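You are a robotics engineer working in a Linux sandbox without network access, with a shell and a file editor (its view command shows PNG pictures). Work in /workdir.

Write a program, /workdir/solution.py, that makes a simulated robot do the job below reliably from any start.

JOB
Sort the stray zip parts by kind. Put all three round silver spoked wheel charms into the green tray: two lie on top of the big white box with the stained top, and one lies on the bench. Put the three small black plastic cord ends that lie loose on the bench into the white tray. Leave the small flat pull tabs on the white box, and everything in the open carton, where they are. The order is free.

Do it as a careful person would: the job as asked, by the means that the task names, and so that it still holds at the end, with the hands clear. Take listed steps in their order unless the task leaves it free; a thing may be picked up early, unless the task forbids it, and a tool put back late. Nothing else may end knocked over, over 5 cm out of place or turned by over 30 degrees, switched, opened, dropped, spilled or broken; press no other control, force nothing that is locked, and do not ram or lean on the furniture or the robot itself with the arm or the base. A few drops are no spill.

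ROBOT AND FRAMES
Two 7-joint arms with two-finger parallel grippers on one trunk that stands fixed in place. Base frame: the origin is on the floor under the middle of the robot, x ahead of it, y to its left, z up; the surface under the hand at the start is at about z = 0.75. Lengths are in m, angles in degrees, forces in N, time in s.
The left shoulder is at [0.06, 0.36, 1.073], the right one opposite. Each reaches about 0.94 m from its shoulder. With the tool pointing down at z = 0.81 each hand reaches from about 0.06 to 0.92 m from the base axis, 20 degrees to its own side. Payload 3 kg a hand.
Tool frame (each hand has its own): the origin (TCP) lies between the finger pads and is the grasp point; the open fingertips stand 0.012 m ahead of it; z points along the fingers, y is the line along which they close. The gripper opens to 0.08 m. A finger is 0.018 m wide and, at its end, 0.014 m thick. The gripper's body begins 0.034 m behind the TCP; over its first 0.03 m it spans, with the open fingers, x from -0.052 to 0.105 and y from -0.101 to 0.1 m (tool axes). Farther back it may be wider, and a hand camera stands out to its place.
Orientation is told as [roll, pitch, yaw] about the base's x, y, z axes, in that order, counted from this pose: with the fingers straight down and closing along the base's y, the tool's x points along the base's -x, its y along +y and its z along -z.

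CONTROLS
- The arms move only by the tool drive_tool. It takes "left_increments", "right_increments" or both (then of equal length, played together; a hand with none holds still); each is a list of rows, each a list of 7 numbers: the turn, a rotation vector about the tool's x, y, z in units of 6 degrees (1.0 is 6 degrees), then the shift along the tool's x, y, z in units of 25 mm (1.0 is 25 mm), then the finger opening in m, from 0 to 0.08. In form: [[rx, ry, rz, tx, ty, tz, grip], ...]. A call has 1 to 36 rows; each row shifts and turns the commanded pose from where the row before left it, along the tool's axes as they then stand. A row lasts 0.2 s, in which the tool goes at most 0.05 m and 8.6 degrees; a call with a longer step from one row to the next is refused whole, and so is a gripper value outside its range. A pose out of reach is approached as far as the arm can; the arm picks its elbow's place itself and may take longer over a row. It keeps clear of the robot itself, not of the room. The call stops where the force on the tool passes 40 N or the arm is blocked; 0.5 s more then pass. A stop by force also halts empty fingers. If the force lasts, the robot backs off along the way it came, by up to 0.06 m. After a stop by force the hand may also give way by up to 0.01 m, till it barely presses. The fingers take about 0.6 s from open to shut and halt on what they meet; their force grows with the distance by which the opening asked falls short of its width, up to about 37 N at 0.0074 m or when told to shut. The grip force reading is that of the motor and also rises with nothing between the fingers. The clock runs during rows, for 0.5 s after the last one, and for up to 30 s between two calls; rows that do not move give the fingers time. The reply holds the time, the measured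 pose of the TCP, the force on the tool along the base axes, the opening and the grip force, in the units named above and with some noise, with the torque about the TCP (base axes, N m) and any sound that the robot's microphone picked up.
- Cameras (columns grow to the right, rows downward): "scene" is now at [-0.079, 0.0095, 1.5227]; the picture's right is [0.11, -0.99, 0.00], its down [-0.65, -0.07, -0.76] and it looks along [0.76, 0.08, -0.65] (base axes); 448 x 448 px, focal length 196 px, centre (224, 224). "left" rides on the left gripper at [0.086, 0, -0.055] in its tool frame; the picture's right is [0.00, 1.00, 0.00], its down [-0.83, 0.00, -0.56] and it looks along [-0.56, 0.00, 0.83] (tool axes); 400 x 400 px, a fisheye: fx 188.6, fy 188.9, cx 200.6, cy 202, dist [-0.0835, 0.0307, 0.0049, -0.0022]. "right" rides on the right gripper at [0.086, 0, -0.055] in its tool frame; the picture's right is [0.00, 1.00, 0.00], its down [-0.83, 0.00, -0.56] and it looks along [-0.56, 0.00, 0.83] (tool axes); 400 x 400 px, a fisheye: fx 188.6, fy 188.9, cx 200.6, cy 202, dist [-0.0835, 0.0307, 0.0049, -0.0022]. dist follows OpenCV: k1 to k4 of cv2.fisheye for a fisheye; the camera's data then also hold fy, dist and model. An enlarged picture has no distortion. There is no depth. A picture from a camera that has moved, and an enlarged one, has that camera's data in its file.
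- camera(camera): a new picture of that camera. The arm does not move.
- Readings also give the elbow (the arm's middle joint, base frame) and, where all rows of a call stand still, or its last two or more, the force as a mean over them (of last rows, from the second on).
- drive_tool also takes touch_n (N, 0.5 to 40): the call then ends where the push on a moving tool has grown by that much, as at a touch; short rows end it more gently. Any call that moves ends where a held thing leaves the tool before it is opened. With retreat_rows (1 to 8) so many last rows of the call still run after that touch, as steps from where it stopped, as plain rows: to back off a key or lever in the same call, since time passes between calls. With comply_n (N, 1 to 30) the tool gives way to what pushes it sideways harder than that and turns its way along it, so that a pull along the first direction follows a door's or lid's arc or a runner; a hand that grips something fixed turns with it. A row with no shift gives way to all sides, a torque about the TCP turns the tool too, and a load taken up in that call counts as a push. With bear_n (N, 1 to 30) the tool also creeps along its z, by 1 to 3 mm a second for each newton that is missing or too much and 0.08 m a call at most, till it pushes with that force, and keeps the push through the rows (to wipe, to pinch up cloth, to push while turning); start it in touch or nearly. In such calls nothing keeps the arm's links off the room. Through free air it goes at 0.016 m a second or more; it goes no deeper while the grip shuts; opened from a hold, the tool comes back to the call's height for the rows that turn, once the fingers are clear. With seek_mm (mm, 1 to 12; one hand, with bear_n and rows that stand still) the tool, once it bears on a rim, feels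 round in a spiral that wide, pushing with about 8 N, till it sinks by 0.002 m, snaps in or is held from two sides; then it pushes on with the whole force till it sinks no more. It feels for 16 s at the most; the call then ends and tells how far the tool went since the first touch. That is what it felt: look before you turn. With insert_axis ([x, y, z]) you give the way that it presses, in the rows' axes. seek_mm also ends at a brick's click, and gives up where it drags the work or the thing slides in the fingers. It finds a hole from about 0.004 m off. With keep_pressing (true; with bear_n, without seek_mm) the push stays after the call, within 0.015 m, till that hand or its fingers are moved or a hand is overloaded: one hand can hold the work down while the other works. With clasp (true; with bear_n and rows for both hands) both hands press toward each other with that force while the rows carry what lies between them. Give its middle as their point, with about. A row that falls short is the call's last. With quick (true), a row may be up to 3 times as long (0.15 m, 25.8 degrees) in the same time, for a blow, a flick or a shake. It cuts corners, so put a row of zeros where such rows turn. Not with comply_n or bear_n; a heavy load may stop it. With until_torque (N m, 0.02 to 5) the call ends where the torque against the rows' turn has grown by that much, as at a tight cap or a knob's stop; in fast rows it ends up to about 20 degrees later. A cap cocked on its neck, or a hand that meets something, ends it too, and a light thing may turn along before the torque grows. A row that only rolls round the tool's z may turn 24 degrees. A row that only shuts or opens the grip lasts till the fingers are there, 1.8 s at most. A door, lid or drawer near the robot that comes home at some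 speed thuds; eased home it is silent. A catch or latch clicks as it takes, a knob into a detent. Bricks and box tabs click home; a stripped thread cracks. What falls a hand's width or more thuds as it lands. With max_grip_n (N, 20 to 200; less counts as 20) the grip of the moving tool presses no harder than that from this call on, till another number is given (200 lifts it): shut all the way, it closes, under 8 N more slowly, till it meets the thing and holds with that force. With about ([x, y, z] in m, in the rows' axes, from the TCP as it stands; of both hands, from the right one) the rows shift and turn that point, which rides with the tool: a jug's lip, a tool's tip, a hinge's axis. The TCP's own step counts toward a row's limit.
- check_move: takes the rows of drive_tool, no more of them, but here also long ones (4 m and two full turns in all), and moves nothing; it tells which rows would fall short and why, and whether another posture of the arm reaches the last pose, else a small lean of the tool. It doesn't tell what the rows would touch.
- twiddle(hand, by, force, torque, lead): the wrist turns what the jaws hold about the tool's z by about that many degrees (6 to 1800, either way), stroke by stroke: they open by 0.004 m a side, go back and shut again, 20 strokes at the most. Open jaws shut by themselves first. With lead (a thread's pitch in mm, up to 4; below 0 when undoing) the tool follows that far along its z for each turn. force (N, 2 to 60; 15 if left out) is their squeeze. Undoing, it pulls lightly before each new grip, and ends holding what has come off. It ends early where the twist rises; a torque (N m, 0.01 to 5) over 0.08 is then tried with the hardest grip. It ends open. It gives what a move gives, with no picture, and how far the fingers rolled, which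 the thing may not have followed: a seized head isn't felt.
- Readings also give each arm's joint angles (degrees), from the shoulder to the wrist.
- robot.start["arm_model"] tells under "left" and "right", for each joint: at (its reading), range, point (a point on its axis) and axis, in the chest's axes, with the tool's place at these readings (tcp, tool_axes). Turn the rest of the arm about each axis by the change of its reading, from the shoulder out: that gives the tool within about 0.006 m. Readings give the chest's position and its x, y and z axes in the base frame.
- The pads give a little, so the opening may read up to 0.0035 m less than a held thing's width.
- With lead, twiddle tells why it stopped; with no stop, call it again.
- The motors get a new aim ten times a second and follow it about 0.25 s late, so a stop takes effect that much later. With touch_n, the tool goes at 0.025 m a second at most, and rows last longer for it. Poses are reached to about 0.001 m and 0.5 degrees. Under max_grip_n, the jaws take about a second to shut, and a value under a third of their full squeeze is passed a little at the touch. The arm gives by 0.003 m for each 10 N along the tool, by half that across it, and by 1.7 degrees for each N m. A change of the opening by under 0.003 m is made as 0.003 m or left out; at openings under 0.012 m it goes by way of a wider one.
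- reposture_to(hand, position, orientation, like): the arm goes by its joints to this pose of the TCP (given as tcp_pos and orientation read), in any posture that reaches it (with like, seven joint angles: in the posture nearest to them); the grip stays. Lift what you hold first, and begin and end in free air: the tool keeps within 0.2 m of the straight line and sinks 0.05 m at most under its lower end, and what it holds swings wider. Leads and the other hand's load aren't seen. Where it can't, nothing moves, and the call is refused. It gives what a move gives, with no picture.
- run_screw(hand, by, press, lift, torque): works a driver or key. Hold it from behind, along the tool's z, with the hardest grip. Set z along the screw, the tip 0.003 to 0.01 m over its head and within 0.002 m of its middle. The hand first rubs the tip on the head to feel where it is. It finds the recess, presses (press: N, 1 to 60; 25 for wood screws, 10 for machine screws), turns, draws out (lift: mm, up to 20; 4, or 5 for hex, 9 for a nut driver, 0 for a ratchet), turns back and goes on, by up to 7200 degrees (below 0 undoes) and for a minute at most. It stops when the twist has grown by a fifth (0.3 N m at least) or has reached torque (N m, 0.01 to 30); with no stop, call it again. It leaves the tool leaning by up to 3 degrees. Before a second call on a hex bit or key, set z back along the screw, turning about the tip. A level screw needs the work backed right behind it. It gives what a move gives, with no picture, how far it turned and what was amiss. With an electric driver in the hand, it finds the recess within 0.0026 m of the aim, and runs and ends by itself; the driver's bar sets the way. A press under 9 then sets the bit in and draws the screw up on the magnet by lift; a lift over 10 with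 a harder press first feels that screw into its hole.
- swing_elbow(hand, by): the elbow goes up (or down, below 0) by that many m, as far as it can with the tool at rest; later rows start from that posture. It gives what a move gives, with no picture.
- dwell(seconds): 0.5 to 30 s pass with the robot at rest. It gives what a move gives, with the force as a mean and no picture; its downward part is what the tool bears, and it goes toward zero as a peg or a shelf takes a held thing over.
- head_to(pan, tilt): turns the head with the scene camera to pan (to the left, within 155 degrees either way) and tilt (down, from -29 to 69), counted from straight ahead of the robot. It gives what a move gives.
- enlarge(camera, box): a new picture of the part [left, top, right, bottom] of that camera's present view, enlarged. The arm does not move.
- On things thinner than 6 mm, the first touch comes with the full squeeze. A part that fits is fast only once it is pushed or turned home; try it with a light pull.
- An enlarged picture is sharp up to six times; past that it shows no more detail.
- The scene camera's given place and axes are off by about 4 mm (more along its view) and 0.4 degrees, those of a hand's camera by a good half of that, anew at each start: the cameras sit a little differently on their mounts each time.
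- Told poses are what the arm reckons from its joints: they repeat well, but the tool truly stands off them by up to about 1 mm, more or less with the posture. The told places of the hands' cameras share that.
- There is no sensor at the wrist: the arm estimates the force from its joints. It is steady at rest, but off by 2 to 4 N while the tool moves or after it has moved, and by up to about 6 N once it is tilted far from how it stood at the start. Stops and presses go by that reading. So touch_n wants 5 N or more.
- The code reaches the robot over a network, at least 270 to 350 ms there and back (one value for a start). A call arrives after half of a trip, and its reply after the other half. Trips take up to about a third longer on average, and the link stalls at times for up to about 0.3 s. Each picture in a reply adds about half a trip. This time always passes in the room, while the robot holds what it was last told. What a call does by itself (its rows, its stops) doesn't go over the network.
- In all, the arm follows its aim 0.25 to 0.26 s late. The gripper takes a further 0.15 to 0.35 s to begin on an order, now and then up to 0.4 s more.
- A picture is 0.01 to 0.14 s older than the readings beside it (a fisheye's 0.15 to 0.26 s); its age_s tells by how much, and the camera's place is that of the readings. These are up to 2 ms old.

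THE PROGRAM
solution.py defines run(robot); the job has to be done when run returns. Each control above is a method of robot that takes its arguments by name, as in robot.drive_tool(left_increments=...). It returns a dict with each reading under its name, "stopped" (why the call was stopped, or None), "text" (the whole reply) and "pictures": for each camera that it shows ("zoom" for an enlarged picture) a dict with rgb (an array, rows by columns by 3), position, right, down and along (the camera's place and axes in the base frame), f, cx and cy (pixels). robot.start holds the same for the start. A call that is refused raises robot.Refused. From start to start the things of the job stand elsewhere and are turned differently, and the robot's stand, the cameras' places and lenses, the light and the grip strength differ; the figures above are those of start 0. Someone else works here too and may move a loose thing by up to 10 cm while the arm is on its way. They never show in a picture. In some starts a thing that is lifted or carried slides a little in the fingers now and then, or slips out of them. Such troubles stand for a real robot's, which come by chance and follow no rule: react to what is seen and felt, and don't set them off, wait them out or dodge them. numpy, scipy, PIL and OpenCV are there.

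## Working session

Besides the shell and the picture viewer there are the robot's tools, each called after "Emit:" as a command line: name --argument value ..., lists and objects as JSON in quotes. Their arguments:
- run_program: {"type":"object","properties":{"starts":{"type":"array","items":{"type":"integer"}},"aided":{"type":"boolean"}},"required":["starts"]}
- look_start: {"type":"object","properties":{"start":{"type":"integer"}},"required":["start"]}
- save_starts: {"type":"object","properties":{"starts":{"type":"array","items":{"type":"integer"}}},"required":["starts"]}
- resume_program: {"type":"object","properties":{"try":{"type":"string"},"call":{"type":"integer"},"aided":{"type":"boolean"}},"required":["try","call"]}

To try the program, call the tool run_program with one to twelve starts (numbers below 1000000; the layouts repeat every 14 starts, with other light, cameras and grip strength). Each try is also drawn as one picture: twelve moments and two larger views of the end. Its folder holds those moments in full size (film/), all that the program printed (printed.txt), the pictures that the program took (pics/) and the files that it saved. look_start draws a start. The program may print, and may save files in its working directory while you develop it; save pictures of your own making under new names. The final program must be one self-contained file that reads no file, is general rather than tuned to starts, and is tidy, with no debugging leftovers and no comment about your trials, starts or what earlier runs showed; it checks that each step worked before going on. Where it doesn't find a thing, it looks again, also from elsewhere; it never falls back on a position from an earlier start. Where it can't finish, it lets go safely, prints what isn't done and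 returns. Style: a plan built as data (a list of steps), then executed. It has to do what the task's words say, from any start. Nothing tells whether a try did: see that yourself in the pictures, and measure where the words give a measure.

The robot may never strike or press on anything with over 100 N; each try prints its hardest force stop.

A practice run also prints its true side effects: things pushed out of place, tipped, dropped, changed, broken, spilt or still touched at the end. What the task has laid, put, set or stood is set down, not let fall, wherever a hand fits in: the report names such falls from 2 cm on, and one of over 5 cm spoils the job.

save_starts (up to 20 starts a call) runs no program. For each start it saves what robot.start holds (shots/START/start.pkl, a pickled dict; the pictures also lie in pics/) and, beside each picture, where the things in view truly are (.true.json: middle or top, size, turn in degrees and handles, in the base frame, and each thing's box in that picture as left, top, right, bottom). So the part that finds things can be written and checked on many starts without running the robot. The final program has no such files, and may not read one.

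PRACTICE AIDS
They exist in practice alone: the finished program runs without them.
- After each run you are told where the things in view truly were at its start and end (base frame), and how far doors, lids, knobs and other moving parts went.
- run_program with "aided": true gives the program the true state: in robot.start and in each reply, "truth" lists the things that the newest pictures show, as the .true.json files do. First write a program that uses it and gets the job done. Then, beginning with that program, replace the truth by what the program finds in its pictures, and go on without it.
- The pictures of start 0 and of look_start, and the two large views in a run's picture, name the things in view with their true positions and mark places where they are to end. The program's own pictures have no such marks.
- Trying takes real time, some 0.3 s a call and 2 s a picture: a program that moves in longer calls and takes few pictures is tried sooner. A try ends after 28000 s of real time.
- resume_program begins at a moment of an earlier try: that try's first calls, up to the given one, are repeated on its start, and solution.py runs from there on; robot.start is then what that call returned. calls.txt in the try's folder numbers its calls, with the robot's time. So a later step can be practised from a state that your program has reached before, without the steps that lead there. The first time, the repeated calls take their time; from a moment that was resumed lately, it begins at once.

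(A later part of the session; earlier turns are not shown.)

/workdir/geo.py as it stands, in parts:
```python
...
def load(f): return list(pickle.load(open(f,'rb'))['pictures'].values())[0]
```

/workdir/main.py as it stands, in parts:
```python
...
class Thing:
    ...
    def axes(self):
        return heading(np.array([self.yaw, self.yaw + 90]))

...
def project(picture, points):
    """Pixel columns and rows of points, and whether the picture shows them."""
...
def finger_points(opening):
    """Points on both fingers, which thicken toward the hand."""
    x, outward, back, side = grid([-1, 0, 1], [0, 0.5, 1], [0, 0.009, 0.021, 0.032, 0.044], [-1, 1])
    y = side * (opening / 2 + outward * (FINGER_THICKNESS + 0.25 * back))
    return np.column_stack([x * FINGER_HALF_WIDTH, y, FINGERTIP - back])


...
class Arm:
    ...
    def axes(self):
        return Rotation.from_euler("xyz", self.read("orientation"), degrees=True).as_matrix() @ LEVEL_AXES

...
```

```bash
cd /workdir && cat src/e_job.py
```

```text
# ---------------------------------------------------------------------------------------- moving

GRIP_FORCE = 25
LOOK_FROM, CARRY, HOVER, RELEASE_GAP = 0.06, 0.04, 0.035, 0.007
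REST = {hand: np.array([0.52, 0.3 * side, 1.28]) for hand, side in SIDES.items()}
REST_JOINTS = [7, -16, 0, 105, 0, 91, 7]
FREE_AIR = 1.0  # above everything that stands in the work area
LEVEL_AXES = np.diag([-1.0, 1.0, -1.0])  # the tool's axes at roll, pitch and yaw 0


class Arm:
    """One arm, with its latest readings and what it holds."""

    def __init__(self, robot, hand):
        self.robot, self.hand = robot, hand
        self.reading = robot.start
        self.grip = self.width
        self.load = None

    def read(self, name):
        return self.reading[f"{self.hand}_{name}"]

    @property
    def width(self):
        return float(np.clip(self.read("grip_width"), 0, WIDEST))

    @property
    def opening(self):
        return max(self.width, self.grip)

    @property
    def axes(self):
        return Rotation.from_euler("xyz", self.read("orientation"), degrees=True).as_matrix() @ LEVEL_AXES

    @property
    def pose(self):
        at, axes = np.array(self.read("tcp_pos")), self.axes
        by_joint = bearing(at[:2] - SHOULDERS[self.hand][:2]) + SIDES[self.hand] * self.read("joint angles")[6]
        yaw = by_joint + wrap(bearing(axes[:2, 1]) - 90 - by_joint)
        return np.r_[at, yaw, np.degrees(np.arctan2(axes[:2, 2] @ heading(yaw), -axes[2, 2]))]

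    def send(self, rows, **options):
        """Plays rows and returns why they were stopped, or None. Notices a load that has slipped out."""
        for first in range(0, len(rows), 36):
            increments = {f"{self.hand}_increments": rows[first:first + 36]}
            self.reading = self.robot.drive_tool(**increments, max_grip_n=GRIP_FORCE, **options)
            if self.load and self.width < 0.5 * min(self.load.width, SHAPES[self.load.part.kind][1]):
                kind, self.load = self.load.part.kind, None
                raise Trouble(f"the {kind} slipped out of the {self.hand} hand")
            if self.reading["stopped"]:
                return self.reading["stopped"]
        return None

    def drive(self, poses, stride=0.035, **options):
        """Goes through the poses in straight lines; returns why it was stopped, or None."""
        rows, last, axes = [], self.pose, self.axes
        for goal in poses:
            count = int(max(length((goal - last)[:3]) / stride, length((goal - last)[3:]) / 7.6)) + 1
            for pose in np.linspace(last, goal, count + 1)[1:]:
                turn = Rotation.from_matrix(axes.T @ tool_axes(pose)).as_rotvec(degrees=True)
                turn *= min(1, 8.5 / (length(turn) + 1e-9))
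                rows.append(np.r_[turn / 6, (pose - last)[:3] @ axes / 0.025, self.grip].tolist())
                last, axes = pose, axes @ Rotation.from_rotvec(turn, degrees=True).as_matrix()
        return self.send(rows, **options)

    def go(self, *poses, stride=0.035):
        """Goes through the poses, and makes sure that it has arrived."""
        for _ in range(3):
            stopped = self.drive(poses, stride)
            if stopped:
                raise Trouble(f"the {self.hand} arm was {stopped}")
            miss = self.pose - poses[-1]
            if length(miss[:3]) < 0.003 and length(miss[3:]) < 2:
                return
            poses = poses[-1:]
        raise Trouble(f"the {self.hand} arm did not get where it was sent")

    def lower_onto(self, pose):
        """Sinks toward the pose until it touches; returns by how much it stands higher than the pose."""
        if not self.drive([pose + 0.005 * UP], 0.005, touch_n=8):
            if not self.drive([pose - 0.005 * UP], 0.001, touch_n=5):
                self.drive([pose])
        return self.pose[2] - pose[2]

    def raise_elbow(self):
        """Swings the elbow back over the line from shoulder to wrist, where it keeps clear of walls and things."""
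        wrist = self.pose[:3] - WRIST_BEHIND * self.axes[:, 2] - SHOULDERS[self.hand]
        sideways = (self.read("elbow") - SHOULDERS[self.hand])[:2] @ heading(bearing(wrist) + 90)
        if abs(sideways) > 0.045:
            self.reading = self.robot.swing_elbow(hand=self.hand, by=0.2)

    def rest(self):
        """Takes the hand up and out of the way, with the arm in its plainest posture."""
        pose = self.pose
        if length(pose[:3] - REST[self.hand]) < 0.02:
            return
        if pose[2] < FREE_AIR - 0.02:
            inward = 0.02 * heading(bearing(SHOULDERS[self.hand] - pose[:3]))
            self.go(pose + HOVER * UP, np.r_[pose[:2] + inward, FREE_AIR, pose[3:]])
        self.reading = self.robot.reposture_to(hand=self.hand, position=REST[self.hand].tolist(),
                                               orientation=[0, 0, 0], like=REST_JOINTS)
        if length(self.pose[:3] - REST[self.hand]) > 0.02:
            raise Trouble(f"the {self.hand} arm did not get out of the way")

    def set_jaws(self, opening):
        self.grip = float(opening)
        self.send([[0.0] * 6 + [self.grip]] * 2)

    def picture(self):
        picture = self.robot.camera(camera=self.hand)["pictures"][self.hand]
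        return {**picture, "hand": (self.axes, self.width, bool(self.load))}


# ---------------------------------------------------------------------------------------- the job

WORK_AREA = (np.array([0.34, -0.50]), np.array([1.12, 0.50]))
NEAR_AREA = (np.array([0.34, -0.50]), np.array([0.84, 0.50]))
CLOSE_UPS = [(0.54, 0.0), (0.54, -0.31), (0.54, 0.31), (0.90, -0.16), (0.90, 0.17)]
HEAD_POSES = [(0, 43), (12, 50), (-12, 36)]
BOX_SPOTS = [(-0.04, 0.06), (0.06, 0.06), (0.06, -0.06), (-0.04, -0.06)]  # in the axes of the box
BENCH_SPOTS = [(0.44, 0.3), (0.62, 0.3), (0.62, 0.1), (0.44, 0.1)]  # on the left; mirrored for the right
MOST_ROUNDS = 14


@dataclass
class Step:
    """One line of the plan: `action` names the method of Job that carries it out."""
    action: str
    hand: str
    part: Thing


def nearer_hand(xy):
    return "left" if xy[1] > 0 else "right"


class Job:
    def __init__(self, robot):
        self.robot = robot
        self.arms = {hand: Arm(robot, hand) for hand in SIDES}
        self.scene = None
        self.misses = []

    # ------------------------------------------------------------------ looking

    def survey(self, head_pose):
        """Finds everything anew with the head camera, and with the hands' cameras what it does not show."""
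        for arm in self.arms.values():
            arm.rest()
        pictures = self.head_pictures(*head_pose)
        box = find_container(pictures, BOX, WORK_AREA)
        carton = box and find_carton(pictures, box)
        green = carton and find_container(pictures, GREEN_TRAY, NEAR_AREA, [box, carton])
        white = green and find_container(pictures, WHITE_TRAY, NEAR_AREA, [box, carton, green])
        if not white:
            raise Trouble("the box, the carton and the two trays are not all to be seen")
        self.scene = Scene(box, carton, {GREEN_TRAY: green, WHITE_TRAY: white}, misses=self.misses)
        self.scene.follow(self.scene.find_on_box(pictures) + self.scene.find_on_bench(pictures, NEAR_AREA))
        if self.scene.strays():
            self.inspect_box()
        else:
            self.search()

    def inspect_box(self):
        """Places the box, and with it the carton, more exactly than the distant head camera can."""
        scene, arm = self.scene, self.use(nearer_hand(self.scene.box.xy))
        if self.go_above(arm, scene.box.xy, BOX_TOP + 0.17):
            pictures = [arm.picture()]
            box = refit(pictures, scene.box, 0.035)
            if box.score > MATCH_NEEDED[BOX]:
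                scene.move_box(box)
            scene.follow(scene.find_on_box(pictures))

    def all_found(self):
        return all(self.scene.count(kind) == PARTS_OF_A_KIND for kind in GOALS)

    def head_pictures(self, pan, tilt):
        """Enlarged pictures that cover the work area, then the whole view."""
        self.robot.head_to(pan=pan, tilt=tilt)
        whole = self.robot.camera(camera="scene")["pictures"]["scene"]
        pictures = []
        for spot in CLOSE_UPS:
            point = np.array([*spot, BENCH + 0.03])
            col, row, _ = project(whole, point)
            half = 0.2 * whole["f"] / ((point - whole["position"]) @ whole["along"])
            box = np.clip([col - half, row - half, col + half, row + half], 0, len(whole["rgb"]))
            pictures.append(self.robot.enlarge(camera="scene", box=box.astype(int).tolist())["pictures"]["zoom"])
        return pictures + [whole]

    def search(self):
        """Looks into the trays, over the box and over the bench from close by, until every part is found."""
        scene = self.scene
        spots = [(tray.xy, BENCH) for tray in scene.trays.values()]
        spots += [(scene.box.xy + np.array(spot) @ scene.box.axes, BOX_TOP) for spot in BOX_SPOTS]
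        spots += [(np.array(spot) * [1, side], BENCH) for side in SIDES.values() for spot in BENCH_SPOTS]
        for xy, floor in spots:
            if not self.all_found():
                self.look_from_above(self.use(nearer_hand(xy)), xy, floor)

    def look_from_above(self, arm, xy, floor):
        """Looks down on a spot, if the hand gets there, and returns the things seen."""
        return self.look(arm, xy, floor) if self.go_above(arm, xy, floor + 0.12) else []

    def look_before(self, arm, target, move):
        """Takes the hand close before the pose of a move, and returns the things seen round its target."""
        if arm.load:
            if not self.go_above(arm, target.xy, move.pose[2] + CARRY, move.pose):
                return []
        else:
            arm.grip = move.opening
            view = backed_off(move.pose, LOOK_FROM)
            self.travel(arm, view + lift_needed(self.scene, arm.hand, view, arm.opening, None) * UP)
        return self.look(arm, target.xy, target.foot)

    def look(self, arm, xy, floor):
        """Brings the scene up to date round a spot of the bench or box; returns the things seen."""
        scene, pictures = self.scene, [arm.picture()]
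        if floor == BOX_TOP:
            return scene.follow(scene.find_on_box(pictures))
        seen = []
        for kind, tray in scene.trays.items():
            if tray.outline_distance(xy) < 0.1:
                others = [scene.box, scene.carton, *(other for other in scene.trays.values() if other is not tray)]
                found = find_container(pictures, kind, around(tray.xy, 0.19), others)
                if found:
                    tray.xy, tray.yaw = found.xy, found.yaw
                    seen.append(tray)
        return seen + scene.follow(scene.find_on_bench(pictures, around(xy, 0.15)))

    def aim(self, arm, target, planner):
        """Brings the hand before the target and looks, until the target is seen where a planned move expects it."""
        move = planner()
        for _ in range(5):
            expected = target.xy
            from_close = move and target in self.look_before(arm, target, move)
            if not from_close and target not in self.look_from_above(arm, target.xy, target.foot):
                raise Trouble(f"the {target.kind} is not where it was")
            move = planner()
            if not move:
                raise Trouble(f"the {arm.hand} hand has no clear way to the {target.kind}")
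            if length(target.xy - expected) < (0.02 if from_close else 0.003):
                return move
        raise Trouble(f"the {target.kind} is seen in another place each time")

    # ------------------------------------------------------------------ getting about

    def travel(self, arm, goal):
        arm.raise_elbow()
        arm.go(*plan_route(self.scene, arm.hand, arm.pose, goal, arm.opening, arm.load))

    def go_above(self, arm, xy, z, like=None):
        """Takes the hand's camera over a spot, with the hand turned much like a given pose; tells if it could."""
        like = np.r_[arm.pose[:4], -10] if like is None else like
        view = plan_view(self.scene, arm.hand, xy, z, like, arm.opening, arm.load)
        if view:
            self.travel(arm, view.pose)
        return bool(view)

    def use(self, hand):
        """The arm of that hand, once the other one is out of its way."""
        for other in self.arms.values():
            if other.hand != hand:
                other.rest()
        return self.arms[hand]

    def come_down(self, arm, move, tolerance):
        """Lowers the hand to the move's pose, and backs off if it meets something on the way."""
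        above = move.pose + HOVER * UP
        if not arm.load:
            arm.grip = move.opening
        if length((arm.pose - above)[3:]) > 15:
            self.travel(arm, above)
        else:
            arm.go(above)
        high = arm.lower_onto(move.pose)
        if high > tolerance:
            arm.go(arm.pose + HOVER * UP)
            raise Trouble(f"the {arm.hand} hand met something {high * 1000:.0f} mm above its aim")

    # ------------------------------------------------------------------ the plan's actions

    def slide_closer(self, hand, charm):
        arm = self.use(hand)

        def grasp():
            return plan_grasp(self.scene, hand, charm, arm.pose[3])

        for _ in range(5):
            move = self.aim(arm, charm, lambda: grasp() or plan_slide(self.scene, hand, charm, arm.pose[3]))
            if move.shift is None:
                return
            self.come_down(arm, move, 0.003)
            pressing = np.r_[move.pose[:2], arm.pose[2] - 0.0015, move.pose[3:]]
            arm.drive([pressing, pressing + np.r_[move.shift, 0, 0, 0]], 0.004)
            arm.go(arm.pose + HOVER * UP)
            charm.xy = charm.xy + move.shift
        raise Trouble("the wheel charm does not come within reach")

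    def pick_up(self, hand, part):
        arm = self.use(hand)
        move = self.aim(arm, part, lambda: plan_grasp(self.scene, hand, part, arm.pose[3]))
        self.misses.append(move.pose)
        self.come_down(arm, move, 0.7 * SHAPES[part.kind][2])
        arm.set_jaws(0)
        long, wide = SHAPES[part.kind][:2]
        if not wide - 0.004 < arm.width < long + 0.003:
            arm.set_jaws(move.opening)
            arm.go(arm.pose + HOVER * UP)
            raise Trouble(f"the jaws did not close on the {part.kind}")
        arm.load = load_of(part, arm.pose, arm.width)
        self.scene.parts.remove(part)
        arm.go(arm.pose + HOVER * UP, stride=0.012)
        self.misses.pop()

    def put_in_tray(self, hand, part):
        arm, tray = self.arms[hand], self.scene.trays[GOALS[part.kind]]
        move = self.aim(arm, tray, lambda: plan_release(self.scene, hand, arm.load, tray, arm.pose[3]))
        self.come_down(arm, move, 0.015)
        self.let_go(arm, BENCH + TRAY_FLOOR)

    def put_on_bench(self, hand, part):
        arm = self.arms[hand]
        move = plan_release(self.scene, hand, arm.load, None, arm.pose[3])
        if not move:
            raise Trouble(f"there is no free spot on the bench for the {part.kind}")
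        self.travel(arm, move.pose + HOVER * UP)
        self.come_down(arm, move, 0.03)
        self.let_go(arm, BENCH)

    def let_go(self, arm, floor):
        """Opens the jaws a little, notes where the part lies, and lifts the hand."""
        load, arm.load = arm.load, None
        arm.set_jaws(load.width + RELEASE_GAP)
        load.part.xy, load.part.foot = placed(arm.pose, load.points).mean(0)[:2], floor
        self.scene.parts.append(load.part)
        arm.go(arm.pose + (HOVER + 0.01) * UP, stride=0.015)

    # ------------------------------------------------------------------ planning and running

    def steps_for(self, part):
        """The steps that take one part to its tray, or to where the other hand gets it, and whether they seem doable."""
        scene, choices = self.scene, []
        for hand in SIDES:
            actions, move = ["pick_up"], plan_grasp(scene, hand, part, 0)
            if not move and part.foot == BOX_TOP:
                actions, move = ["slide_closer", "pick_up"], plan_slide(scene, hand, part, 0)
            if not move:
                choices.append((np.inf, hand != nearer_hand(part.xy), hand, actions + ["put_in_tray"]))
                continue
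            load = load_of(part, move.pose, SHAPES[part.kind][1])
            release = plan_release(scene, hand, load, scene.trays[GOALS[part.kind]], move.pose[3])
            cost = move.cost + 20 * len(actions) + (release.cost if release else 100)
            choices.append((cost, False, hand, actions + ["put_in_tray" if release else "put_on_bench"]))
        cost, _, hand, actions = min(choices)
        return [Step(action, hand, part) for action in actions], np.isfinite(cost)

    def make_plan(self):
        """The list of steps: charms first, as any side of them can be pinched; near before far; doubtful ones last."""
        strays = sorted(self.scene.strays(), key=lambda part: (part.kind != CHARM, part.foot, part.xy[0]))
        chains = sorted(map(self.steps_for, strays), key=lambda chain: not chain[1])
        return [step for steps, _ in chains for step in steps]

    def execute(self, plan):
        for step in plan:
            print(f"{step.action}: {step.part.kind}, {step.hand} hand")
            getattr(self, step.action)(step.hand, step.part)

    def attempt(self, action, *arguments):
        """Carries out an action; tells what went wrong, and returns whether it went well."""
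        try:
            action(*arguments)
        except (Trouble, self.robot.Refused) as trouble:
            print(trouble)
            return False
        return True

    def put_down_here(self, arm):
        arm.drive([np.r_[arm.pose[:2], BENCH, arm.pose[3:]]], 0.003, touch_n=6)
        self.let_go(arm, BENCH)

    def empty_hands(self):
        """Sets down whatever is still held: on free bench or, failing that, right below the hand."""
        for arm in self.arms.values():
            if arm.load:
                self.attempt(self.put_on_bench, arm.hand, arm.load.part)
            if arm.load:
                self.attempt(self.put_down_here, arm)

    def left_to_do(self):
        """For each kind that is not all in its tray, how many are lacking."""
        sorted_parts = [part.kind for part in self.scene.parts if self.scene.in_its_tray(part)] if self.scene else []
        return {kind: PARTS_OF_A_KIND - sorted_parts.count(kind) for kind in GOALS
                if sorted_parts.count(kind) < PARTS_OF_A_KIND}

    def run(self):
        idle_rounds = 0
        for number in range(MOST_ROUNDS):
            plan = self.make_plan() if self.attempt(self.survey, HEAD_POSES[number % len(HEAD_POSES)]) else []
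            idle_rounds = 0 if plan else idle_rounds + 1
            if not self.left_to_do() or idle_rounds == len(HEAD_POSES):
                break
            self.attempt(self.execute, plan)
            self.empty_hands()
        for arm in self.arms.values():
            self.attempt(arm.rest)
        for kind, count in self.left_to_do().items():
            print(f"not done: {count} of the {kind}s not seen in the {GOALS[kind]}")
        if not self.left_to_do():
            print("done: the charms are in the green tray and the cord ends in the white tray")


def run(robot):
    Job(robot).run()
```

```bash
cd /workdir && cat build.sh shim.py sub.py show.sh brief.sh tr.sh v.py dev_plan.py; ls; ls runs
```

```text
#!/bin/bash
cd /workdir; cat src/[a-e]_*.py > main.py
if [ "$1" = final ]; then cp main.py solution.py; else cat main.py shim.py > solution.py; fi


# ---- DEV SHIM
import pickle as _pk, time as _tm
_LOG=[]; _T={}; _W0=_tm.time()
def _sh(t): return (t.kind[:5]+t.kind[-1],*np.round(t.xy,4).tolist(),round(t.yaw),round(t.foot,3),round(t.score,2))
class _R:
    def __init__(s,r): s.r=r; s.start=r.start; s.Refused=r.Refused; s.last=r.start; s.n=0
    def __getattr__(s,n):
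        f=getattr(s.r,n)
        def g(**k):
            t0=_tm.time(); o=f(**k); s.last=o; s.n+=1; dt=_tm.time()-t0
            if dt>8: print('   SLOW',n,round(dt))
            if dt>150 or _tm.time()-_W0>1500: print('WALL ABORT'); raise SystemExit
            if n in('drive_tool','swing_elbow','reposture_to'):
                h=k.get('hand') or ('left' if 'left_increments' in k else 'right')
                print('   #%d t%.1f'%(s.n,o['time']),h[0],len(k[h+'_increments']) if n=='drive_tool' else n[:5],'T' if 'touch_n' in k else '-',o[h+'_tcp_pos'],o[h+'_orientation'],'w',o[h+'_grip_width'],'F',o[h+'_wrist_force'],'e',round(o[h+'_elbow'][1],3),'q',[round(x) for x in o[h+'_joint angles']],(o['stopped'] or '').replace('the force on the tool changed by as much as was asked','touch')[:70].split(';')[0])
            if n in('camera','enlarge'): _T.setdefault('acc',[]).extend(o.get('truth') or [])
            return o
        return g
_hp=Job.head_pictures
def _hp2(s,*a):
    _T['acc']=[]; p=_hp(s,*a); _LOG.append(dict(kind='survey',pictures=p,truth=_T['acc'],n=s.robot.n)); return p
Job.head_pictures=_hp2
_sv=Job.survey
def _sv2(s,a):
    t=_tm.process_time(); _sv(s,a); print('  SURVEY %.1fs'%(_tm.process_time()-t),[_sh(t) for t in s.scene.things()[:4]]); print('   parts',[_sh(t) for t in s.scene.parts]); print('   tabs',[_sh(t)[1:] for t in s.scene.tabs])
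Job.survey=_sv2
_pic=Arm.picture
def _pic2(s):
    _T['acc']=[]; p=_pic(s); _LOG.append(dict(kind='hand',hand=s.hand,pictures=[p],truth=_T['acc'],n=s.robot.n,pose=s.pose)); return p
Arm.picture=_pic2
_lk=Job.look
def _lk2(s,arm,xy,floor):
    import copy
    sc=_pk.dumps([(t.kind,t.xy,t.yaw,t.foot) for t in s.scene.things()])
    t=_tm.process_time(); r=_lk(s,arm,xy,floor); _LOG[-1].update(xy=xy,floor=floor,scene=sc)
    print('  LOOK #%d %.1fs'%(s.robot.n,_tm.process_time()-t),np.round(xy,4),[_sh(t) for t in r]); return r
Job.look=_lk2
_cd=Job.come_down
def _cd2(s,arm,move,tol):
    print('  MOVE',np.round(move.pose,4).tolist(),round(move.opening,4),round(move.cost,2),move.shift); return _cd(s,arm,move,tol)
Job.come_down=_cd2
def run(robot):
    try: Job(_R(robot)).run()
    finally: _pk.dump(_LOG,open('log.pkl','wb')); print('CPU',round(_tm.process_time()),'WALL',round(_tm.time()-_W0)); print(' '*3000)
def sub(path,*pairs):
    s=open(path).read()
    for a,b in pairs:
        assert s.count(a)==1,(path,a,s.count(a))
        s=s.replace(a,b)
    open(path,'w').write(s)
#!/bin/bash
# brief log
grep -v -E "^   #.* (T|[1-4] -) " "$1/printed.txt" | sed -E 's/, /,/g; s/ F \[[^]]*\]//; s/ +$//; s/ \[[-0-9.]+,[-0-9.]+,[-0-9.]+\] w [0-9.]+//' | cut -c1-${2:-150}
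#!/bin/bash
for d in $(ls -dv runs/$1_*); do echo "== $d $(grep -c SURVEY $d/printed.txt) surveys $(grep CPU $d/printed.txt)"; grep -v -E "^ |^pick_up|^put_in|^CPU|^$" $d/printed.txt | cut -c1-150; done
#!/bin/bash
# context before each trouble
grep -B${2:-5} -E "^the " "$1/printed.txt" | sed -E 's/, /,/g; s/ F \[[^]]*\]//; s/ +$//' | cut -c1-${3:-200}
import pickle,cv2,sys,numpy as np
ims=[]
for a in sys.argv[1:]:
    r,ns=a.split(':'); L=pickle.load(open('runs/'+r+'/log.pkl','rb'))
    for n in ns.split(','):
        e=[e for e in L if e['n']==int(n)][0]; ims.append(cv2.resize(e['pictures'][0]['rgb'][:,:,::-1],(400,400)))
while len(ims)%3: ims.append(0*ims[0])
cv2.imwrite('pics/v.png',np.vstack([np.hstack(ims[i:i+3]) for i in range(0,len(ims),3)]))
import time,pickle,sys
from main import *
from truth import things
EXTRA={1:[(.892,-.026)],4:[(.905,-.127)],8:[(.911,.058)]}
SHIFT={4:(.05,0),10:(0,-.05),11:(0,-.05),12:(.05,-.05)}
def scene_of(s):
    sh=np.array(SHIFT.get(s,(0,0))); T=things(s)
    box=Thing(BOX,np.array([.871,-.049])+sh,-3); cart=Thing(CARTON,box.xy+np.array([.058,-.291])@box.axes,-3)
    tr={k:Thing(k,np.array(t['centre'][:2]),t['yaw']) for t in T for k in TRAYS if t['name']==k.split()[0]+' sorting tray'}
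    parts=[Thing(t['name'],np.array(t['centre'][:2]),t['yaw'],BOX_TOP if t['centre'][2]>.8 else BENCH) for t in T if t['name'] in GOALS]+[Thing(CHARM,np.array(c),0,BOX_TOP) for c in EXTRA.get(s,[])]
    tabs=[Thing(TAB,np.array([x,y])+sh,a,BOX_TOP) for x,y,a in[(.904,-.117,-165),(.9,-.143,61),(.841,-.168,-20)]]
    return Scene(box,cart,tr,parts,tabs)
if __name__=='__main__':
  for s in map(int,sys.argv[1:]):
    j=Job.__new__(Job); j.scene=sc=scene_of(s); t0=time.time(); plan=j.make_plan(); print('==',s,round(time.time()-t0,1),'s',len(sc.parts),'parts',sum(p.action=='pick_up' for p in plan))
    for st in plan:
        p=st.part
        if st.action=='slide_closer':
            for i in range(4):
                if plan_grasp(sc,st.hand,p,0): break
                m=plan_slide(sc,st.hand,p,0)
                if not m: print('  NO SLIDE'); break
                print('  slide',p.xy.round(3),m.pose[3:].round(),m.shift.round(3),round(m.cost,1),body_clearance(st.hand,m.pose,sc).round(3)); p.xy=p.xy+m.shift
        if st.action=='pick_up':
            m=plan_grasp(sc,st.hand,p,0); ld=load_of(p,m.pose,SHAPES[p.kind][1]); sc.parts.remove(p)
            print('  ',st.hand[0],p.kind[:4],p.xy.round(3),m.pose[3:].round(),round(m.opening,3),round(m.cost,1),end=' -> ')
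        if st.action.startswith('put'):
            tr=sc.trays[GOALS[p.kind]]; r=plan_release(sc,st.hand,ld,tr,m.pose[3]); p.xy=placed(r.pose,ld.points).mean(0)[:2]; p.foot=.754; sc.parts.append(p)
            print(st.action[4:6],((p.xy-tr.xy)@tr.axes.T).round(3),r.pose[3:].round(),round(r.cost,1))
brief.sh
build.sh
dev_plan.py
dev_see.py
fk.py
geo.py
lib0.py
main.py
pics
runs
search.py
search2.py
shim.py
shots
show.sh
solution.py
src
start0
sub.py
t1.py
t2.py
t3.py
t4.py
t5.py
t6.py
tr.sh
truth.py
v.py
002_start6
003_start2
004_start15
004_start18
004_start22
005_start0
006_start0
006_start6
007_start0
008_start0
009_start0
010_start12
010_start6
011_start1
011_start10
011_start11
011_start13
011_start2
011_start3
011_start4
011_start5
011_start7
011_start8
011_start9
```

```bash
cd /workdir && cat truth.py t4.py t6.py; ./tr.sh runs/011_start13 14 230 | head -80; grep -A2 SURVEY runs/011_start13/printed.txt | cut -c1-500
```

```text
import json,pickle,glob,numpy as np
def things(s):
    out=[]
    for c in ['scene','left','right']:
        for t in json.load(open(f'/workdir/shots/{s}/pics/000_{c}.true.json'))['things']:
            if not any(o['name']==t['name'] and o['centre']==t['centre'] for o in out): out.append(t)
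    return out
if __name__=='__main__':
  for s in range(14):
    d=pickle.load(open(f'shots/{s}/start.pkl','rb'))
    print('==',s,d['left_tcp_pos'],d['left_orientation'],d['right_tcp_pos'],d['right_orientation'],d['head pan, tilt'],d['chest position'],d['pictures']['scene']['position'],d['pictures']['scene']['f'],d['pictures']['left']['f'])
    for t in sorted(things(s),key=lambda t:t['name']):
        if 'roll' in t['name']: continue
        print('   ',t['name'],t['centre'],t['size'],t['yaw'],t['tilt'])
    r=[t['centre'] for t in things(s) if 'roll' in t['name']]
    print('    rolls',np.min(r,0) if r else None,np.max(r,0) if r else None)
import pickle,cv2,sys,numpy as np
from main import *
L=pickle.load(open(sys.argv[1]+'/log.pkl','rb'))
ims=[];tops=[]
for e in L:
    if e['kind']=='hand' and e.get('floor')==BOX_TOP and len(ims)<3:
        p=e['pictures'][0]; ims.append(p['rgb'][:,:,::-1])
        k,xy,yaw,f=pickle.loads(e['scene'])[0]; b=refit([p],Thing(k,xy,yaw),.035); print(e['n'],b.xy,b.yaw,b.score)
        v=TopView([p],around(b.xy,.2),BOX_TOP); im=(v.rgb*(.4+.6*v.shown[...,None]))[:,:,::-1].astype(np.uint8).copy()
        for a in(-1,1):
            for c in(-1,1): cv2.circle(im,tuple(((b.xy+np.array([a*.1195,c*.151])@b.axes-v.low)/.001).astype(int)),2,(0,0,255),-1)
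        for t in find_tabs([p],around(b.xy,.18)):
            if b.outline_distance(t.xy)<-.01: print('  tab',t.xy.round(3),t.yaw,round(t.score,2)); cv2.circle(im,tuple(((t.xy-v.low)/.001).astype(int)),1,(255,0,0),-1)
        tops.append(im[:400,:400][::-1])
cv2.imwrite('pics/t4.png',np.vstack([np.hstack(ims),np.hstack(tops)]))
import pickle
from main import *
L=pickle.load(open('runs/009_start0/log.pkl','rb'))
for e in L:
    if e['kind']=='survey': b=find_container(e['pictures'],BOX,WORK_AREA); print('head',b.xy,b.yaw,b.score)
    elif e['n']==11: b=refit(e['pictures'],b,.035); print(b.xy,b.yaw,b.score)
    elif e['floor']==BENCH: 
        k=pickle.loads(e['scene']); 
        for t in k[2:4]:
            if length(t[1]-e['xy'])<.01: f=find_container(e['pictures'],t[0],around(t[1],.19)); print(e['n'],f.kind,f.xy,f.yaw,round(f.score,2))
   #72 t206.8 l 6 T [0.5876,-0.1163,0.7768] [0.1,-0.1,-27.2] w 0.0079 e 0.155 q [44,51,-3,85,3,43,13]
   #73 t209.8 l 11 T [0.5876,-0.1164,0.7713] [-0.3,0.1,-26.9] w 0.0079 e 0.154 q [44,52,-2,85,3,43,13] stopped in row 10 (left hand): touch
   #74 t211.2 l 2 - [0.5876,-0.1164,0.7713] [-0.3,0.1,-26.9] w 0.0149 e 0.154 q [44,52,-2,85,3,43,13]
   #75 t212.8 l 4 - [0.5878,-0.116,0.8159] [0.1,0.1,-26.9] w 0.0149 e 0.162 q [44,47,-3,86,2,47,14]
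pick_up: cord end,right hand
   #76 t215.0 l 7 - [0.5732,-0.1025,0.9997] [0.0,0.1,-26.8] w 0.0149 e 0.207 q [44,29,-2,89,1,63,14]
   #77 t218.0 l repos - [0.52,0.2997,1.28] [0.0,-0.1,-0.1] w 0.0149 e 0.361 q [7,-16,0,105,0,91,7]
   #78 t224.1 r 25 - [0.6161,0.1813,0.8223] [-0.2,14.2,-44.6] w 0.0276 e -0.165 q [35,63,12,58,4,62,83]
  LOOK #79 1.8s [0.6062 0.192 ] [('greeny',0.5194,0.1524,1,0.75,0.86),('wheelm',0.4911,0.1521,0,0.754,0.53),('cord d',0.605,0.195,120,0.75,0.73),('wheelm',0.5181,0.1338,0,0.754,0.59),('wheelm',0.5507,0.1525,0,0.754,0.6)]
  MOVE [0.6067,0.1937,0.7636,-38.4757,-12.0] 0.027 9.92 None
   #80 t227.7 r 1 - [0.6069,0.1932,0.7986] [-0.2,12.1,-38.6] w 0.0276 e -0.154 q [37,67,11,54,2,62,79]
   #81 t229.8 r 6 T [0.6074,0.1933,0.7702] [0.5,12.0,-38.5] w 0.0276 e -0.152 q [37,70,11,52,2,60,79]
   #82 t231.1 r 12 T [0.6073,0.1938,0.7703] [0.4,12.0,-38.7] w 0.0276 e -0.151 q [37,70,11,52,2,60,79] stopped in row 2 (right hand): touch
   #83 t232.4 r 2 - [0.6072,0.1938,0.8047] [-0.4,12.1,-38.8] w 0.0276 e -0.154 q [37,66,11,53,2,63,80]
the right hand met something 7 mm above its aim
--
   #85 t237.4 r repos - [0.5198,-0.3002,1.2798] [0.1,-0.1,-0.1] w 0.0276 e -0.361 q [8,-16,0,105,0,91,8]
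   SLOW drive_tool 9
   #93 t258.0 r 27 - [0.8296,-0.0488,1.0088] [0.0,11.9,-177.0] w 0.0276 e -0.251 q [16,59,17,40,-20,71,-155]
  SURVEY 14.0s [('whitex',0.8747,-0.0483,-3,0.75,0.57),('carton',0.9269,-0.3415,-3,0.75,1.0),('greeny',0.531,0.152,2,0.75,0.82),('whitey',0.6285,-0.1195,-12,0.75,0.83)]
   parts [('cord d',0.6335,0.0835,48,0.75,0.76),('cord d',0.6007,-0.1155,154,0.754,0.75),('cord d',0.6203,0.1974,129,0.75,0.72),('wheelm',0.5636,0.1515,0,0.754,0.66),('wheelm',0.5306,0.1333,0,0.754,0.66),('wheelm',0.5016,0.1522,0,
   tabs [(0.9067,-0.1153,10,0.84,0.78),(0.9027,-0.1403,60,0.84,0.74),(0.8447,-0.1653,160,0.84,0.63)]
pick_up: cord end,left hand
   #95 t273.6 r repos - [0.52,-0.2998,1.2802] [0.2,0.0,0.0] w 0.0276 e -0.36 q [7,-16,0,105,0,91,7]
   #96 t279.9 l 20 - [0.628,0.1915,0.8231] [-0.1,8.1,-40.4] w 0.0269 e 0.3 q [13,32,4,112,-8,44,-18]
  LOOK #97 2.4s [0.6203 0.1974] [('greeny',0.5205,0.147,1,0.75,0.82),('wheelm',0.4929,0.1489,0,0.754,0.57),('wheelm',0.5205,0.1298,0,0.754,0.66),('wheelm',0.5535,0.148,0,0.754,0.66),('cord d',0.6075,0.1921,119,0.75,0.72)]
  MOVE [0.6075,0.1921,0.762,-71.0528,0.0] 0.02 10.57 None
   #98 t285.3 l 7 - [0.6075,0.1914,0.7961] [0.2,0.1,-71.1] w 0.0199 e 0.322 q [6,31,11,121,-12,28,-46]
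   #99 t287.7 l 6 T [0.6062,0.1919,0.7684] [-0.3,-0.3,-70.9] w 0.0199 e 0.32 q [6,35,10,120,-12,26,-45] stopped in row 6 (left hand): touch
   #100 t288.9 l 2 - [0.6064,0.1923,0.8036] [0.2,-0.4,-70.9] w 0.0199 e 0.324 q [5,30,11,122,-11,29,-46]
the left hand met something 6 mm above its aim
  SURVEY 18.9s [('whitex', 0.8747, -0.0483, -3, 0.75, 0.58), ('carton', 0.9268, -0.3415, -3, 0.75, 1.0), ('greeny', 0.531, 0.15, 1, 0.75, 0.86), ('whitey', 0.6295, -0.12, -12, 0.75, 0.83)]
   parts [('cord d', 0.6339, 0.0821, 47, 0.75, 0.75), ('cord d', 0.5817, 0.2714, 106, 0.75, 0.74), ('cord d', 0.6202, 0.1958, 130, 0.75, 0.73), ('wheelm', 0.7793, -0.0001, 0, 0.84, 0.6), ('wheelm', 0.8619, 0.0129, 0, 0.84, 0.59), ('wheelm', 0.5212, 0.0566, 0, 0.75, 0.53)]
   tabs [(0.9067, -0.1153, 10, 0.84, 0.77), (0.9027, -0.1403, 60, 0.84, 0.67), (0.8447, -0.1653, 160, 0.84, 0.63)]
--
  SURVEY 14.0s [('whitex', 0.8747, -0.0483, -3, 0.75, 0.57), ('carton', 0.9269, -0.3415, -3, 0.75, 1.0), ('greeny', 0.531, 0.152, 2, 0.75, 0.82), ('whitey', 0.6285, -0.1195, -12, 0.75, 0.83)]
   parts [('cord d', 0.6335, 0.0835, 48, 0.75, 0.76), ('cord d', 0.6007, -0.1155, 154, 0.754, 0.75), ('cord d', 0.6203, 0.1974, 129, 0.75, 0.72), ('wheelm', 0.5636, 0.1515, 0, 0.754, 0.66), ('wheelm', 0.5306, 0.1333, 0, 0.754, 0.66), ('wheelm', 0.5016, 0.1522, 0, 0.754, 0.57)]
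   tabs [(0.9067, -0.1153, 10, 0.84, 0.78), (0.9027, -0.1403, 60, 0.84, 0.74), (0.8447, -0.1653, 160, 0.84, 0.63)]
--
  SURVEY 18.2s [('whitex', 0.8727, -0.0473, -3, 0.75, 0.55), ('carton', 0.9218, -0.3403, -3, 0.75, 1.0), ('greeny', 0.531, 0.1485, 1, 0.75, 0.84), ('whitey', 0.6295, -0.1225, -12, 0.75, 0.84)]
   parts [('cord d', 0.6007, -0.1186, 155, 0.754, 0.76), ('cord d', 0.6334, 0.0801, 47, 0.75, 0.74), ('cord d', 0.6196, 0.1941, 131, 0.75, 0.7), ('wheelm', 0.5648, 0.1489, 0, 0.754, 0.68), ('wheelm', 0.5292, 0.1293, 0, 0.754, 0.67), ('wheelm', 0.5017, 0.1489, 0, 0.754, 0.61)]
   tabs [(0.9057, -0.1153, 10, 0.84, 0.78), (0.8437, -0.1643, 160, 0.84, 0.69), (0.9027, -0.1403, 60, 0.84, 0.68)]
--
  SURVEY 12.3s [('whitex', 0.8888, -0.0482, -3, 0.75, 0.75), ('carton', 0.9407, -0.3413, -3, 0.75, 1.0), ('greeny', 0.532, 0.149, 1, 0.75, 0.85), ('whitey', 0.631, -0.1215, -12, 0.75, 0.83)]
   parts [('cord d', 0.6025, -0.1174, 157, 0.754, 0.76), ('cord d', 0.6353, -0.1123, -166, 0.754, 0.74), ('cord d', 0.6635, -0.127, 76, 0.754, 0.71), ('wheelm', 0.5293, 0.131, 0, 0.754, 0.69), ('wheelm', 0.5647, 0.1506, 0, 0.754, 0.66), ('wheelm', 0.5018, 0.151, 0, 0.754, 0.63)]
   tabs [(0.9198, -0.1432, 60, 0.84, 0.61), (0.9228, -0.1172, 20, 0.84, 0.57)]
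```

```bash
cd /workdir && python v.py 011_start11:65,67,86,94 011_start2:96,98
```

```text
(no output)
```

View /workdir/pics/v.png

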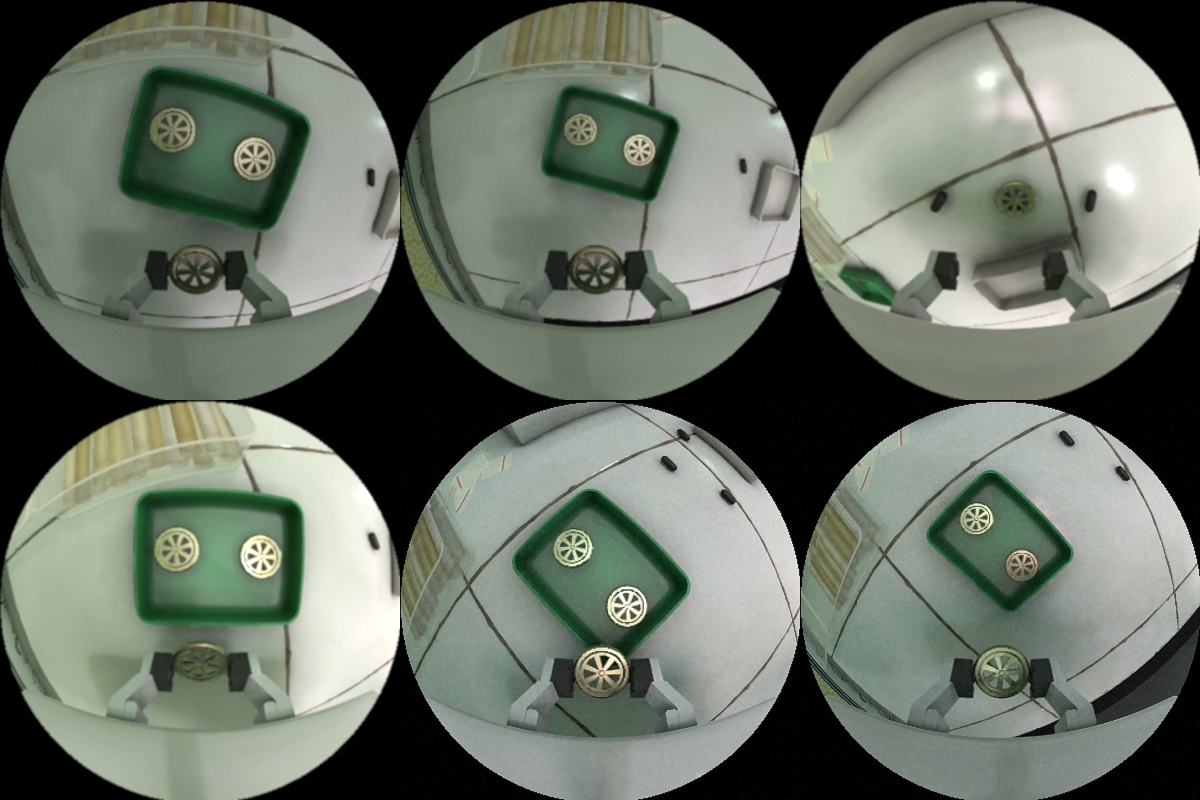

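```bash
cd /workdir && sed -n '/#100 /,$p' runs/011_start13/printed.txt | grep -v -E "tabs|parts" | sed -E 's/, /,/g' | cut -c1-220 | head -40; python - <<'E'
import pickle
L=pickle.load(open('runs/011_start13/log.pkl','rb'))
for e in L:
    if e['n'] in (79,97) or (e['kind']=='hand' and 100<e['n']<125):
        print(e['n'],[(t['name'][:6],t['centre'],t['yaw'],t['size']) for t in e['truth'] if t['name'] in('cord end','green sorting tray') and abs(t['centre'][1]-.17)<.06])
E
python v.py 011_start13:79,97
```

```text
   #100 t288.9 l 2 - [0.6064,0.1923,0.8036] [0.2,-0.4,-70.9] w 0.0199 F [1.4,-0.2,-0.4] e 0.324 q [5,30,11,122,-11,29,-46] 
the left hand met something 6 mm above its aim
   #101 t291.2 l 7 - [0.5877,0.1975,0.9995] [0.2,-0.4,-71.0] w 0.0199 F [0.4,0.1,-1.1] e 0.335 q [1,5,16,123,-2,51,-53] 
   #102 t293.6 l repos - [0.5201,0.3003,1.2802] [-0.1,-0.1,0.4] w 0.0199 F [0.8,0.6,0.9] e 0.36 q [6,-16,1,105,0,91,8] 
   SLOW drive_tool 10
   #110 t318.2 r 27 - [0.8301,-0.0515,1.0092] [0.2,11.7,-177.3] w 0.0276 F [-0.1,-1.4,-0.1] e -0.252 q [16,59,17,40,-20,72,-155] 
  SURVEY 18.2s [('whitex',0.8727,-0.0473,-3,0.75,0.55),('carton',0.9218,-0.3403,-3,0.75,1.0),('greeny',0.531,0.1485,1,0.75,0.84),('whitey',0.6295,-0.1225,-12,0.75,0.84)]
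pick_up: cord end,right hand
   #112 t334.2 r 15 - [0.6272,0.1911,0.823] [-0.2,-5.9,146.8] w 0.0276 F [1.2,0.3,1.6] e -0.156 q [34,69,18,47,-12,67,-100] 
  LOOK #113 2.2s [0.6196 0.1941] [('greeny',0.5285,0.1485,1,0.75,0.84),('wheelm',0.5288,0.1294,0,0.754,0.67),('wheelm',0.4999,0.1487,0,0.754,0.61),('cord d',0.6132,0.1921,124,0.75,0.7),('cord d',0.625,0.0818,51,0.75,0.74
  MOVE [0.6132,0.1921,0.762,212.9417,0.0] 0.033 12.43 None
   #114 t340.3 r 11 - [0.613,0.1921,0.7966] [0.1,0.0,-147.2] w 0.0336 F [-1.2,-2.0,0.0] e -0.161 q [32,68,24,55,-25,62,-159] 
   #115 t342.3 r 6 T [0.6132,0.1919,0.7673] [0.1,0.0,-147.2] w 0.0336 F [-0.4,-0.7,2.0] e -0.157 q [33,72,23,52,-26,60,-159] 
   #116 t345.1 r 11 T [0.6129,0.1918,0.7614] [0.1,0.0,-147.2] w 0.0334 F [-0.9,-1.0,2.2] e -0.157 q [33,72,23,52,-26,60,-159] stopped in row 10 (right hand): touch
   #117 t346.7 r 2 - [0.6129,0.1917,0.7616] [-0.3,0.4,-146.7] w 0.0194 F [0.2,-2.2,1.6] e -0.158 q [33,72,23,53,-26,59,-159] 
   #118 t348.1 r 3 - [0.6132,0.1918,0.7967] [0.1,0.0,-146.7] w 0.0194 F [0.5,-0.1,-1.3] e -0.161 q [32,68,24,55,-25,62,-159] 
put_in_tray: cord end,right hand
   #119 t358.6 r 33 - [0.6843,-0.1353,0.8057] [0.3,0.0,-13.7] w 0.0194 F [-2.3,-1.5,3.0] e -0.226 q [34,42,-16,100,17,40,23] 
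  LOOK #120 2.2s [ 0.6295 -0.1225] [('whitey',0.6095,-0.117,-15,0.75,0.84),('cord d',0.5865,-0.1162,154,0.754,0.76)]
   #121 t364.7 r swing - [0.6843,-0.1355,0.8056] [0.3,0.0,-13.7] w 0.0194 F [-0.3,-0.6,-0.3] e -0.261 q [22,41,-3,100,3,39,31] 
   #122 t366.3 r 3 - [0.667,-0.1288,0.8053] [-0.3,0.0,-11.8] w 0.0194 F [-1.1,-0.8,0.8] e -0.259 q [24,39,-3,104,2,38,31] 
  LOOK #123 2.9s [ 0.6095 -0.117 ] [('cord d',0.5858,-0.1165,155,0.754,0.76)]
   #124 t372.4 r 5 - [0.6653,-0.1303,0.8699] [0.2,12.2,-12.1] w 0.0194 F [0.0,-1.3,1.9] e -0.277 q [19,36,0,95,7,60,27] 
  LOOK #125 2.3s [ 0.6095 -0.117 ] [('whitey',0.6145,-0.1205,-11,0.75,0.84),('cord d',0.5854,-0.1163,152,0.754,0.76)]
   #126 t379.0 r 5 - [0.6716,-0.1327,0.8068] [0.0,-0.3,-12.8] w 0.0194 F [-0.9,-0.6,1.7] e -0.261 q [23,39,-3,103,3,38,32] 
  LOOK #127 2.4s [ 0.6145 -0.1205] [('cord d',0.5856,-0.1167,153,0.754,0.76)]
   #128 t384.3 r 5 - [0.6705,-0.1337,0.8698] [-0.2,12.1,-12.7] w 0.0194 F [0.5,-0.7,1.2] e -0.277 q [19,37,0,93,7,60,28] 
  LOOK #129 2.1s [ 0.6145 -0.1205] [('whitey',0.6144,-0.1206,-12,0.75,0.84),('cord d',0.585,-0.1164,153,0.754,0.76)]
  MOVE [0.6452,-0.1269,0.766,-12.0,0.0] 0.0194 -2.97 None
   #130 t389.6 r 3 - [0.6459,-0.127,0.8011] [0.0,0.1,-12.2] w 0.0194 F [0.0,-1.1,1.8] e -0.259 q [24,37,-2,108,3,35,32] 
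   #131 t391.9 r 7 T [0.6453,-0.1262,0.7712] [0.0,-0.1,-11.8] w 0.0194 F [-1.1,-0.8,2.0] e -0.254 q [24,41,-2,107,3,32,32] 
   #132 t394.9 r 11 T [0.6456,-0.1269,0.766] [0.0,0.0,-11.9] w 0.0194 F [0.1,-0.1,0.7] e -0.253 q [24,41,-2,107,3,32,32] stopped in row 10 (right hand): touch
   #133 t396.3 r 2 - [0.6456,-0.1269,0.766] [0.0,0.0,-11.9] w 0.0264 F [0.2,-0.1,0.1] e -0.253 q [24,41,-2,107,3,32,32] 
   #134 t397.9 r 4 - [0.6455,-0.1267,0.8106] [0.0,-0.1,-11.8] w 0.0264 F [-1.5,-1.2,0.3] e -0.261 q [24,36,-2,109,2,36,32] 
pick_up: cord end,left hand
   #135 t400.1 r 7 - [0.6267,-0.1349,1.0001] [0.0,-0.1,-11.9] w 0.0264 F [-0.8,0.2,-0.3] e -0.298 q [24,14,-3,110,1,55,33] 
   #136 t402.8 r repos - [0.5212,-0.2997,1.2803] [-0.1,-0.1,0.2] w 0.0264 F [-0.6,-0.5,-0.5] e -0.36 q [7,-16,0,105,0,91,7] 
   #137 t408.2 l 20 - [0.6235,0.0804,0.8224] [0.1,0.0,51.2] w 0.0269 F [1.1,-0.1,1.3] e 0.269 q [19,34,7,109,-7,37,82] 
  LOOK #138 2.3s [0.625  0.0818] [('greeny',0.525,0.147,0,0.75,0.84),('cord d',0.6245,0.0793,55,0.75,0.74),('wheelm',0.5248,0.1289,0,0.754,0.67),('wheelm',0.4955,0.1473,0,0.754,0.61),('wheelm',0.5572,0.1469,0,0.754,0.68)
  MOVE [0.6245,0.0793,0.762,57.5576,0.0] 0.027 0.15 None
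79 [('green ', [0.521, 0.147, 0.763], -179.0, [0.115, 0.09, 0.026]), ('cord e', [0.608, 0.193, 0.755], -59.0, [0.021, 0.009, 0.009])]
97 [('green ', [0.521, 0.147, 0.763], -179.0, [0.115, 0.09, 0.026]), ('cord e', [0.608, 0.193, 0.755], -59.0, [0.021, 0.009, 0.009])]
111 [('green ', [0.521, 0.147, 0.763], -179.0, [0.115, 0.09, 0.026]), ('cord e', [0.608, 0.193, 0.755], -59.0, [0.021, 0.009, 0.009])]
113 [('green ', [0.521, 0.147, 0.763], -179.0, [0.115, 0.09, 0.026]), ('cord e', [0.608, 0.193, 0.755], -59.0, [0.021, 0.009, 0.009])]
120 [('green ', [0.521, 0.147, 0.763], -179.0, [0.115, 0.09, 0.026])]
123 [('green ', [0.521, 0.147, 0.763], -179.0, [0.115, 0.09, 0.026])]
```

View /workdir/pics/v.png

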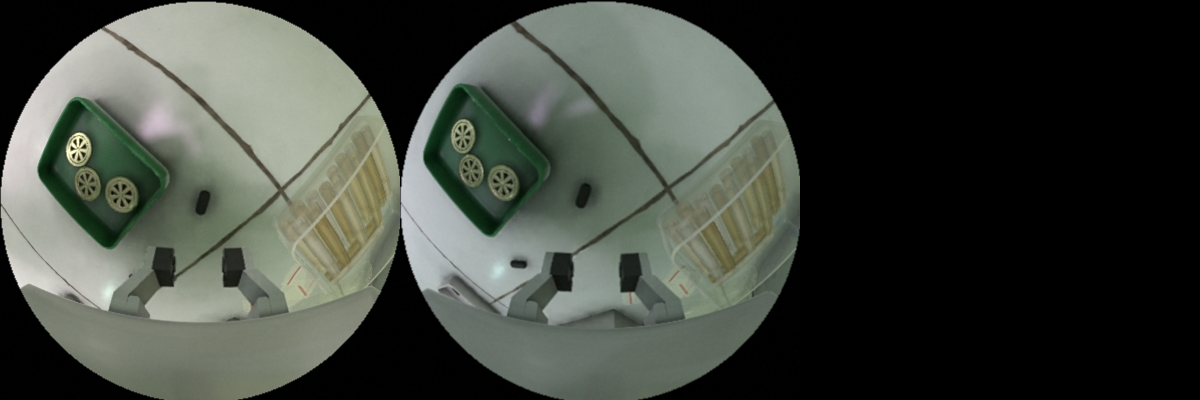

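```bash
cd /workdir && cat > t7.py <<'E'
import pickle,cv2,numpy as np
from main import *
out=[]
for run,n in (('011_start13',97),('011_start11',94)):
    L=pickle.load(open(f'runs/{run}/log.pkl','rb')); e=[e for e in L if e['n']==n][0]; p=dict(e['pictures'][0]); axes,w,h=p.pop('hand')
    tcp=e['pose'][:3]; cell=0.00015
    y,z=np.meshgrid(np.arange(-.075,.075,cell),np.arange(.02,-.05,-cell))
    P=tcp+np.dstack([0*y+.009,y,z])@axes.T
    c,r,s=project(p,P); im=cv2.remap(p['rgb'][:,:,::-1].copy(),c.astype('f4'),r.astype('f4'),cv2.INTER_CUBIC)
    for zz in np.arange(.012,-.05,-.01):
        j=int((.02-zz)/cell); cv2.line(im,(0,j),(1000,j),(0,255,255),1); cv2.putText(im,'%d'%round((.012-zz)*1000),(2,j-2),0,.45,(0,0,255))
    for t in np.arange(0,.05,.01):
        for sg in(-1,1):
            i=int((.075+sg*(w/2+t))/cell); cv2.line(im,(i,0),(i,470),(255,128,0),1); cv2.putText(im,'%d'%round(t*1000),(i+2,12),0,.45,(0,0,255))
    for q in finger_points(w): cv2.circle(im,(int((.075+q[1])/cell),int((.02-q[2])/cell)),3,(0,0,255),-1)
    out.append(im)
cv2.imwrite('pics/t7.png',np.vstack(out))
E
python t7.py
```

```text
(no output)
```

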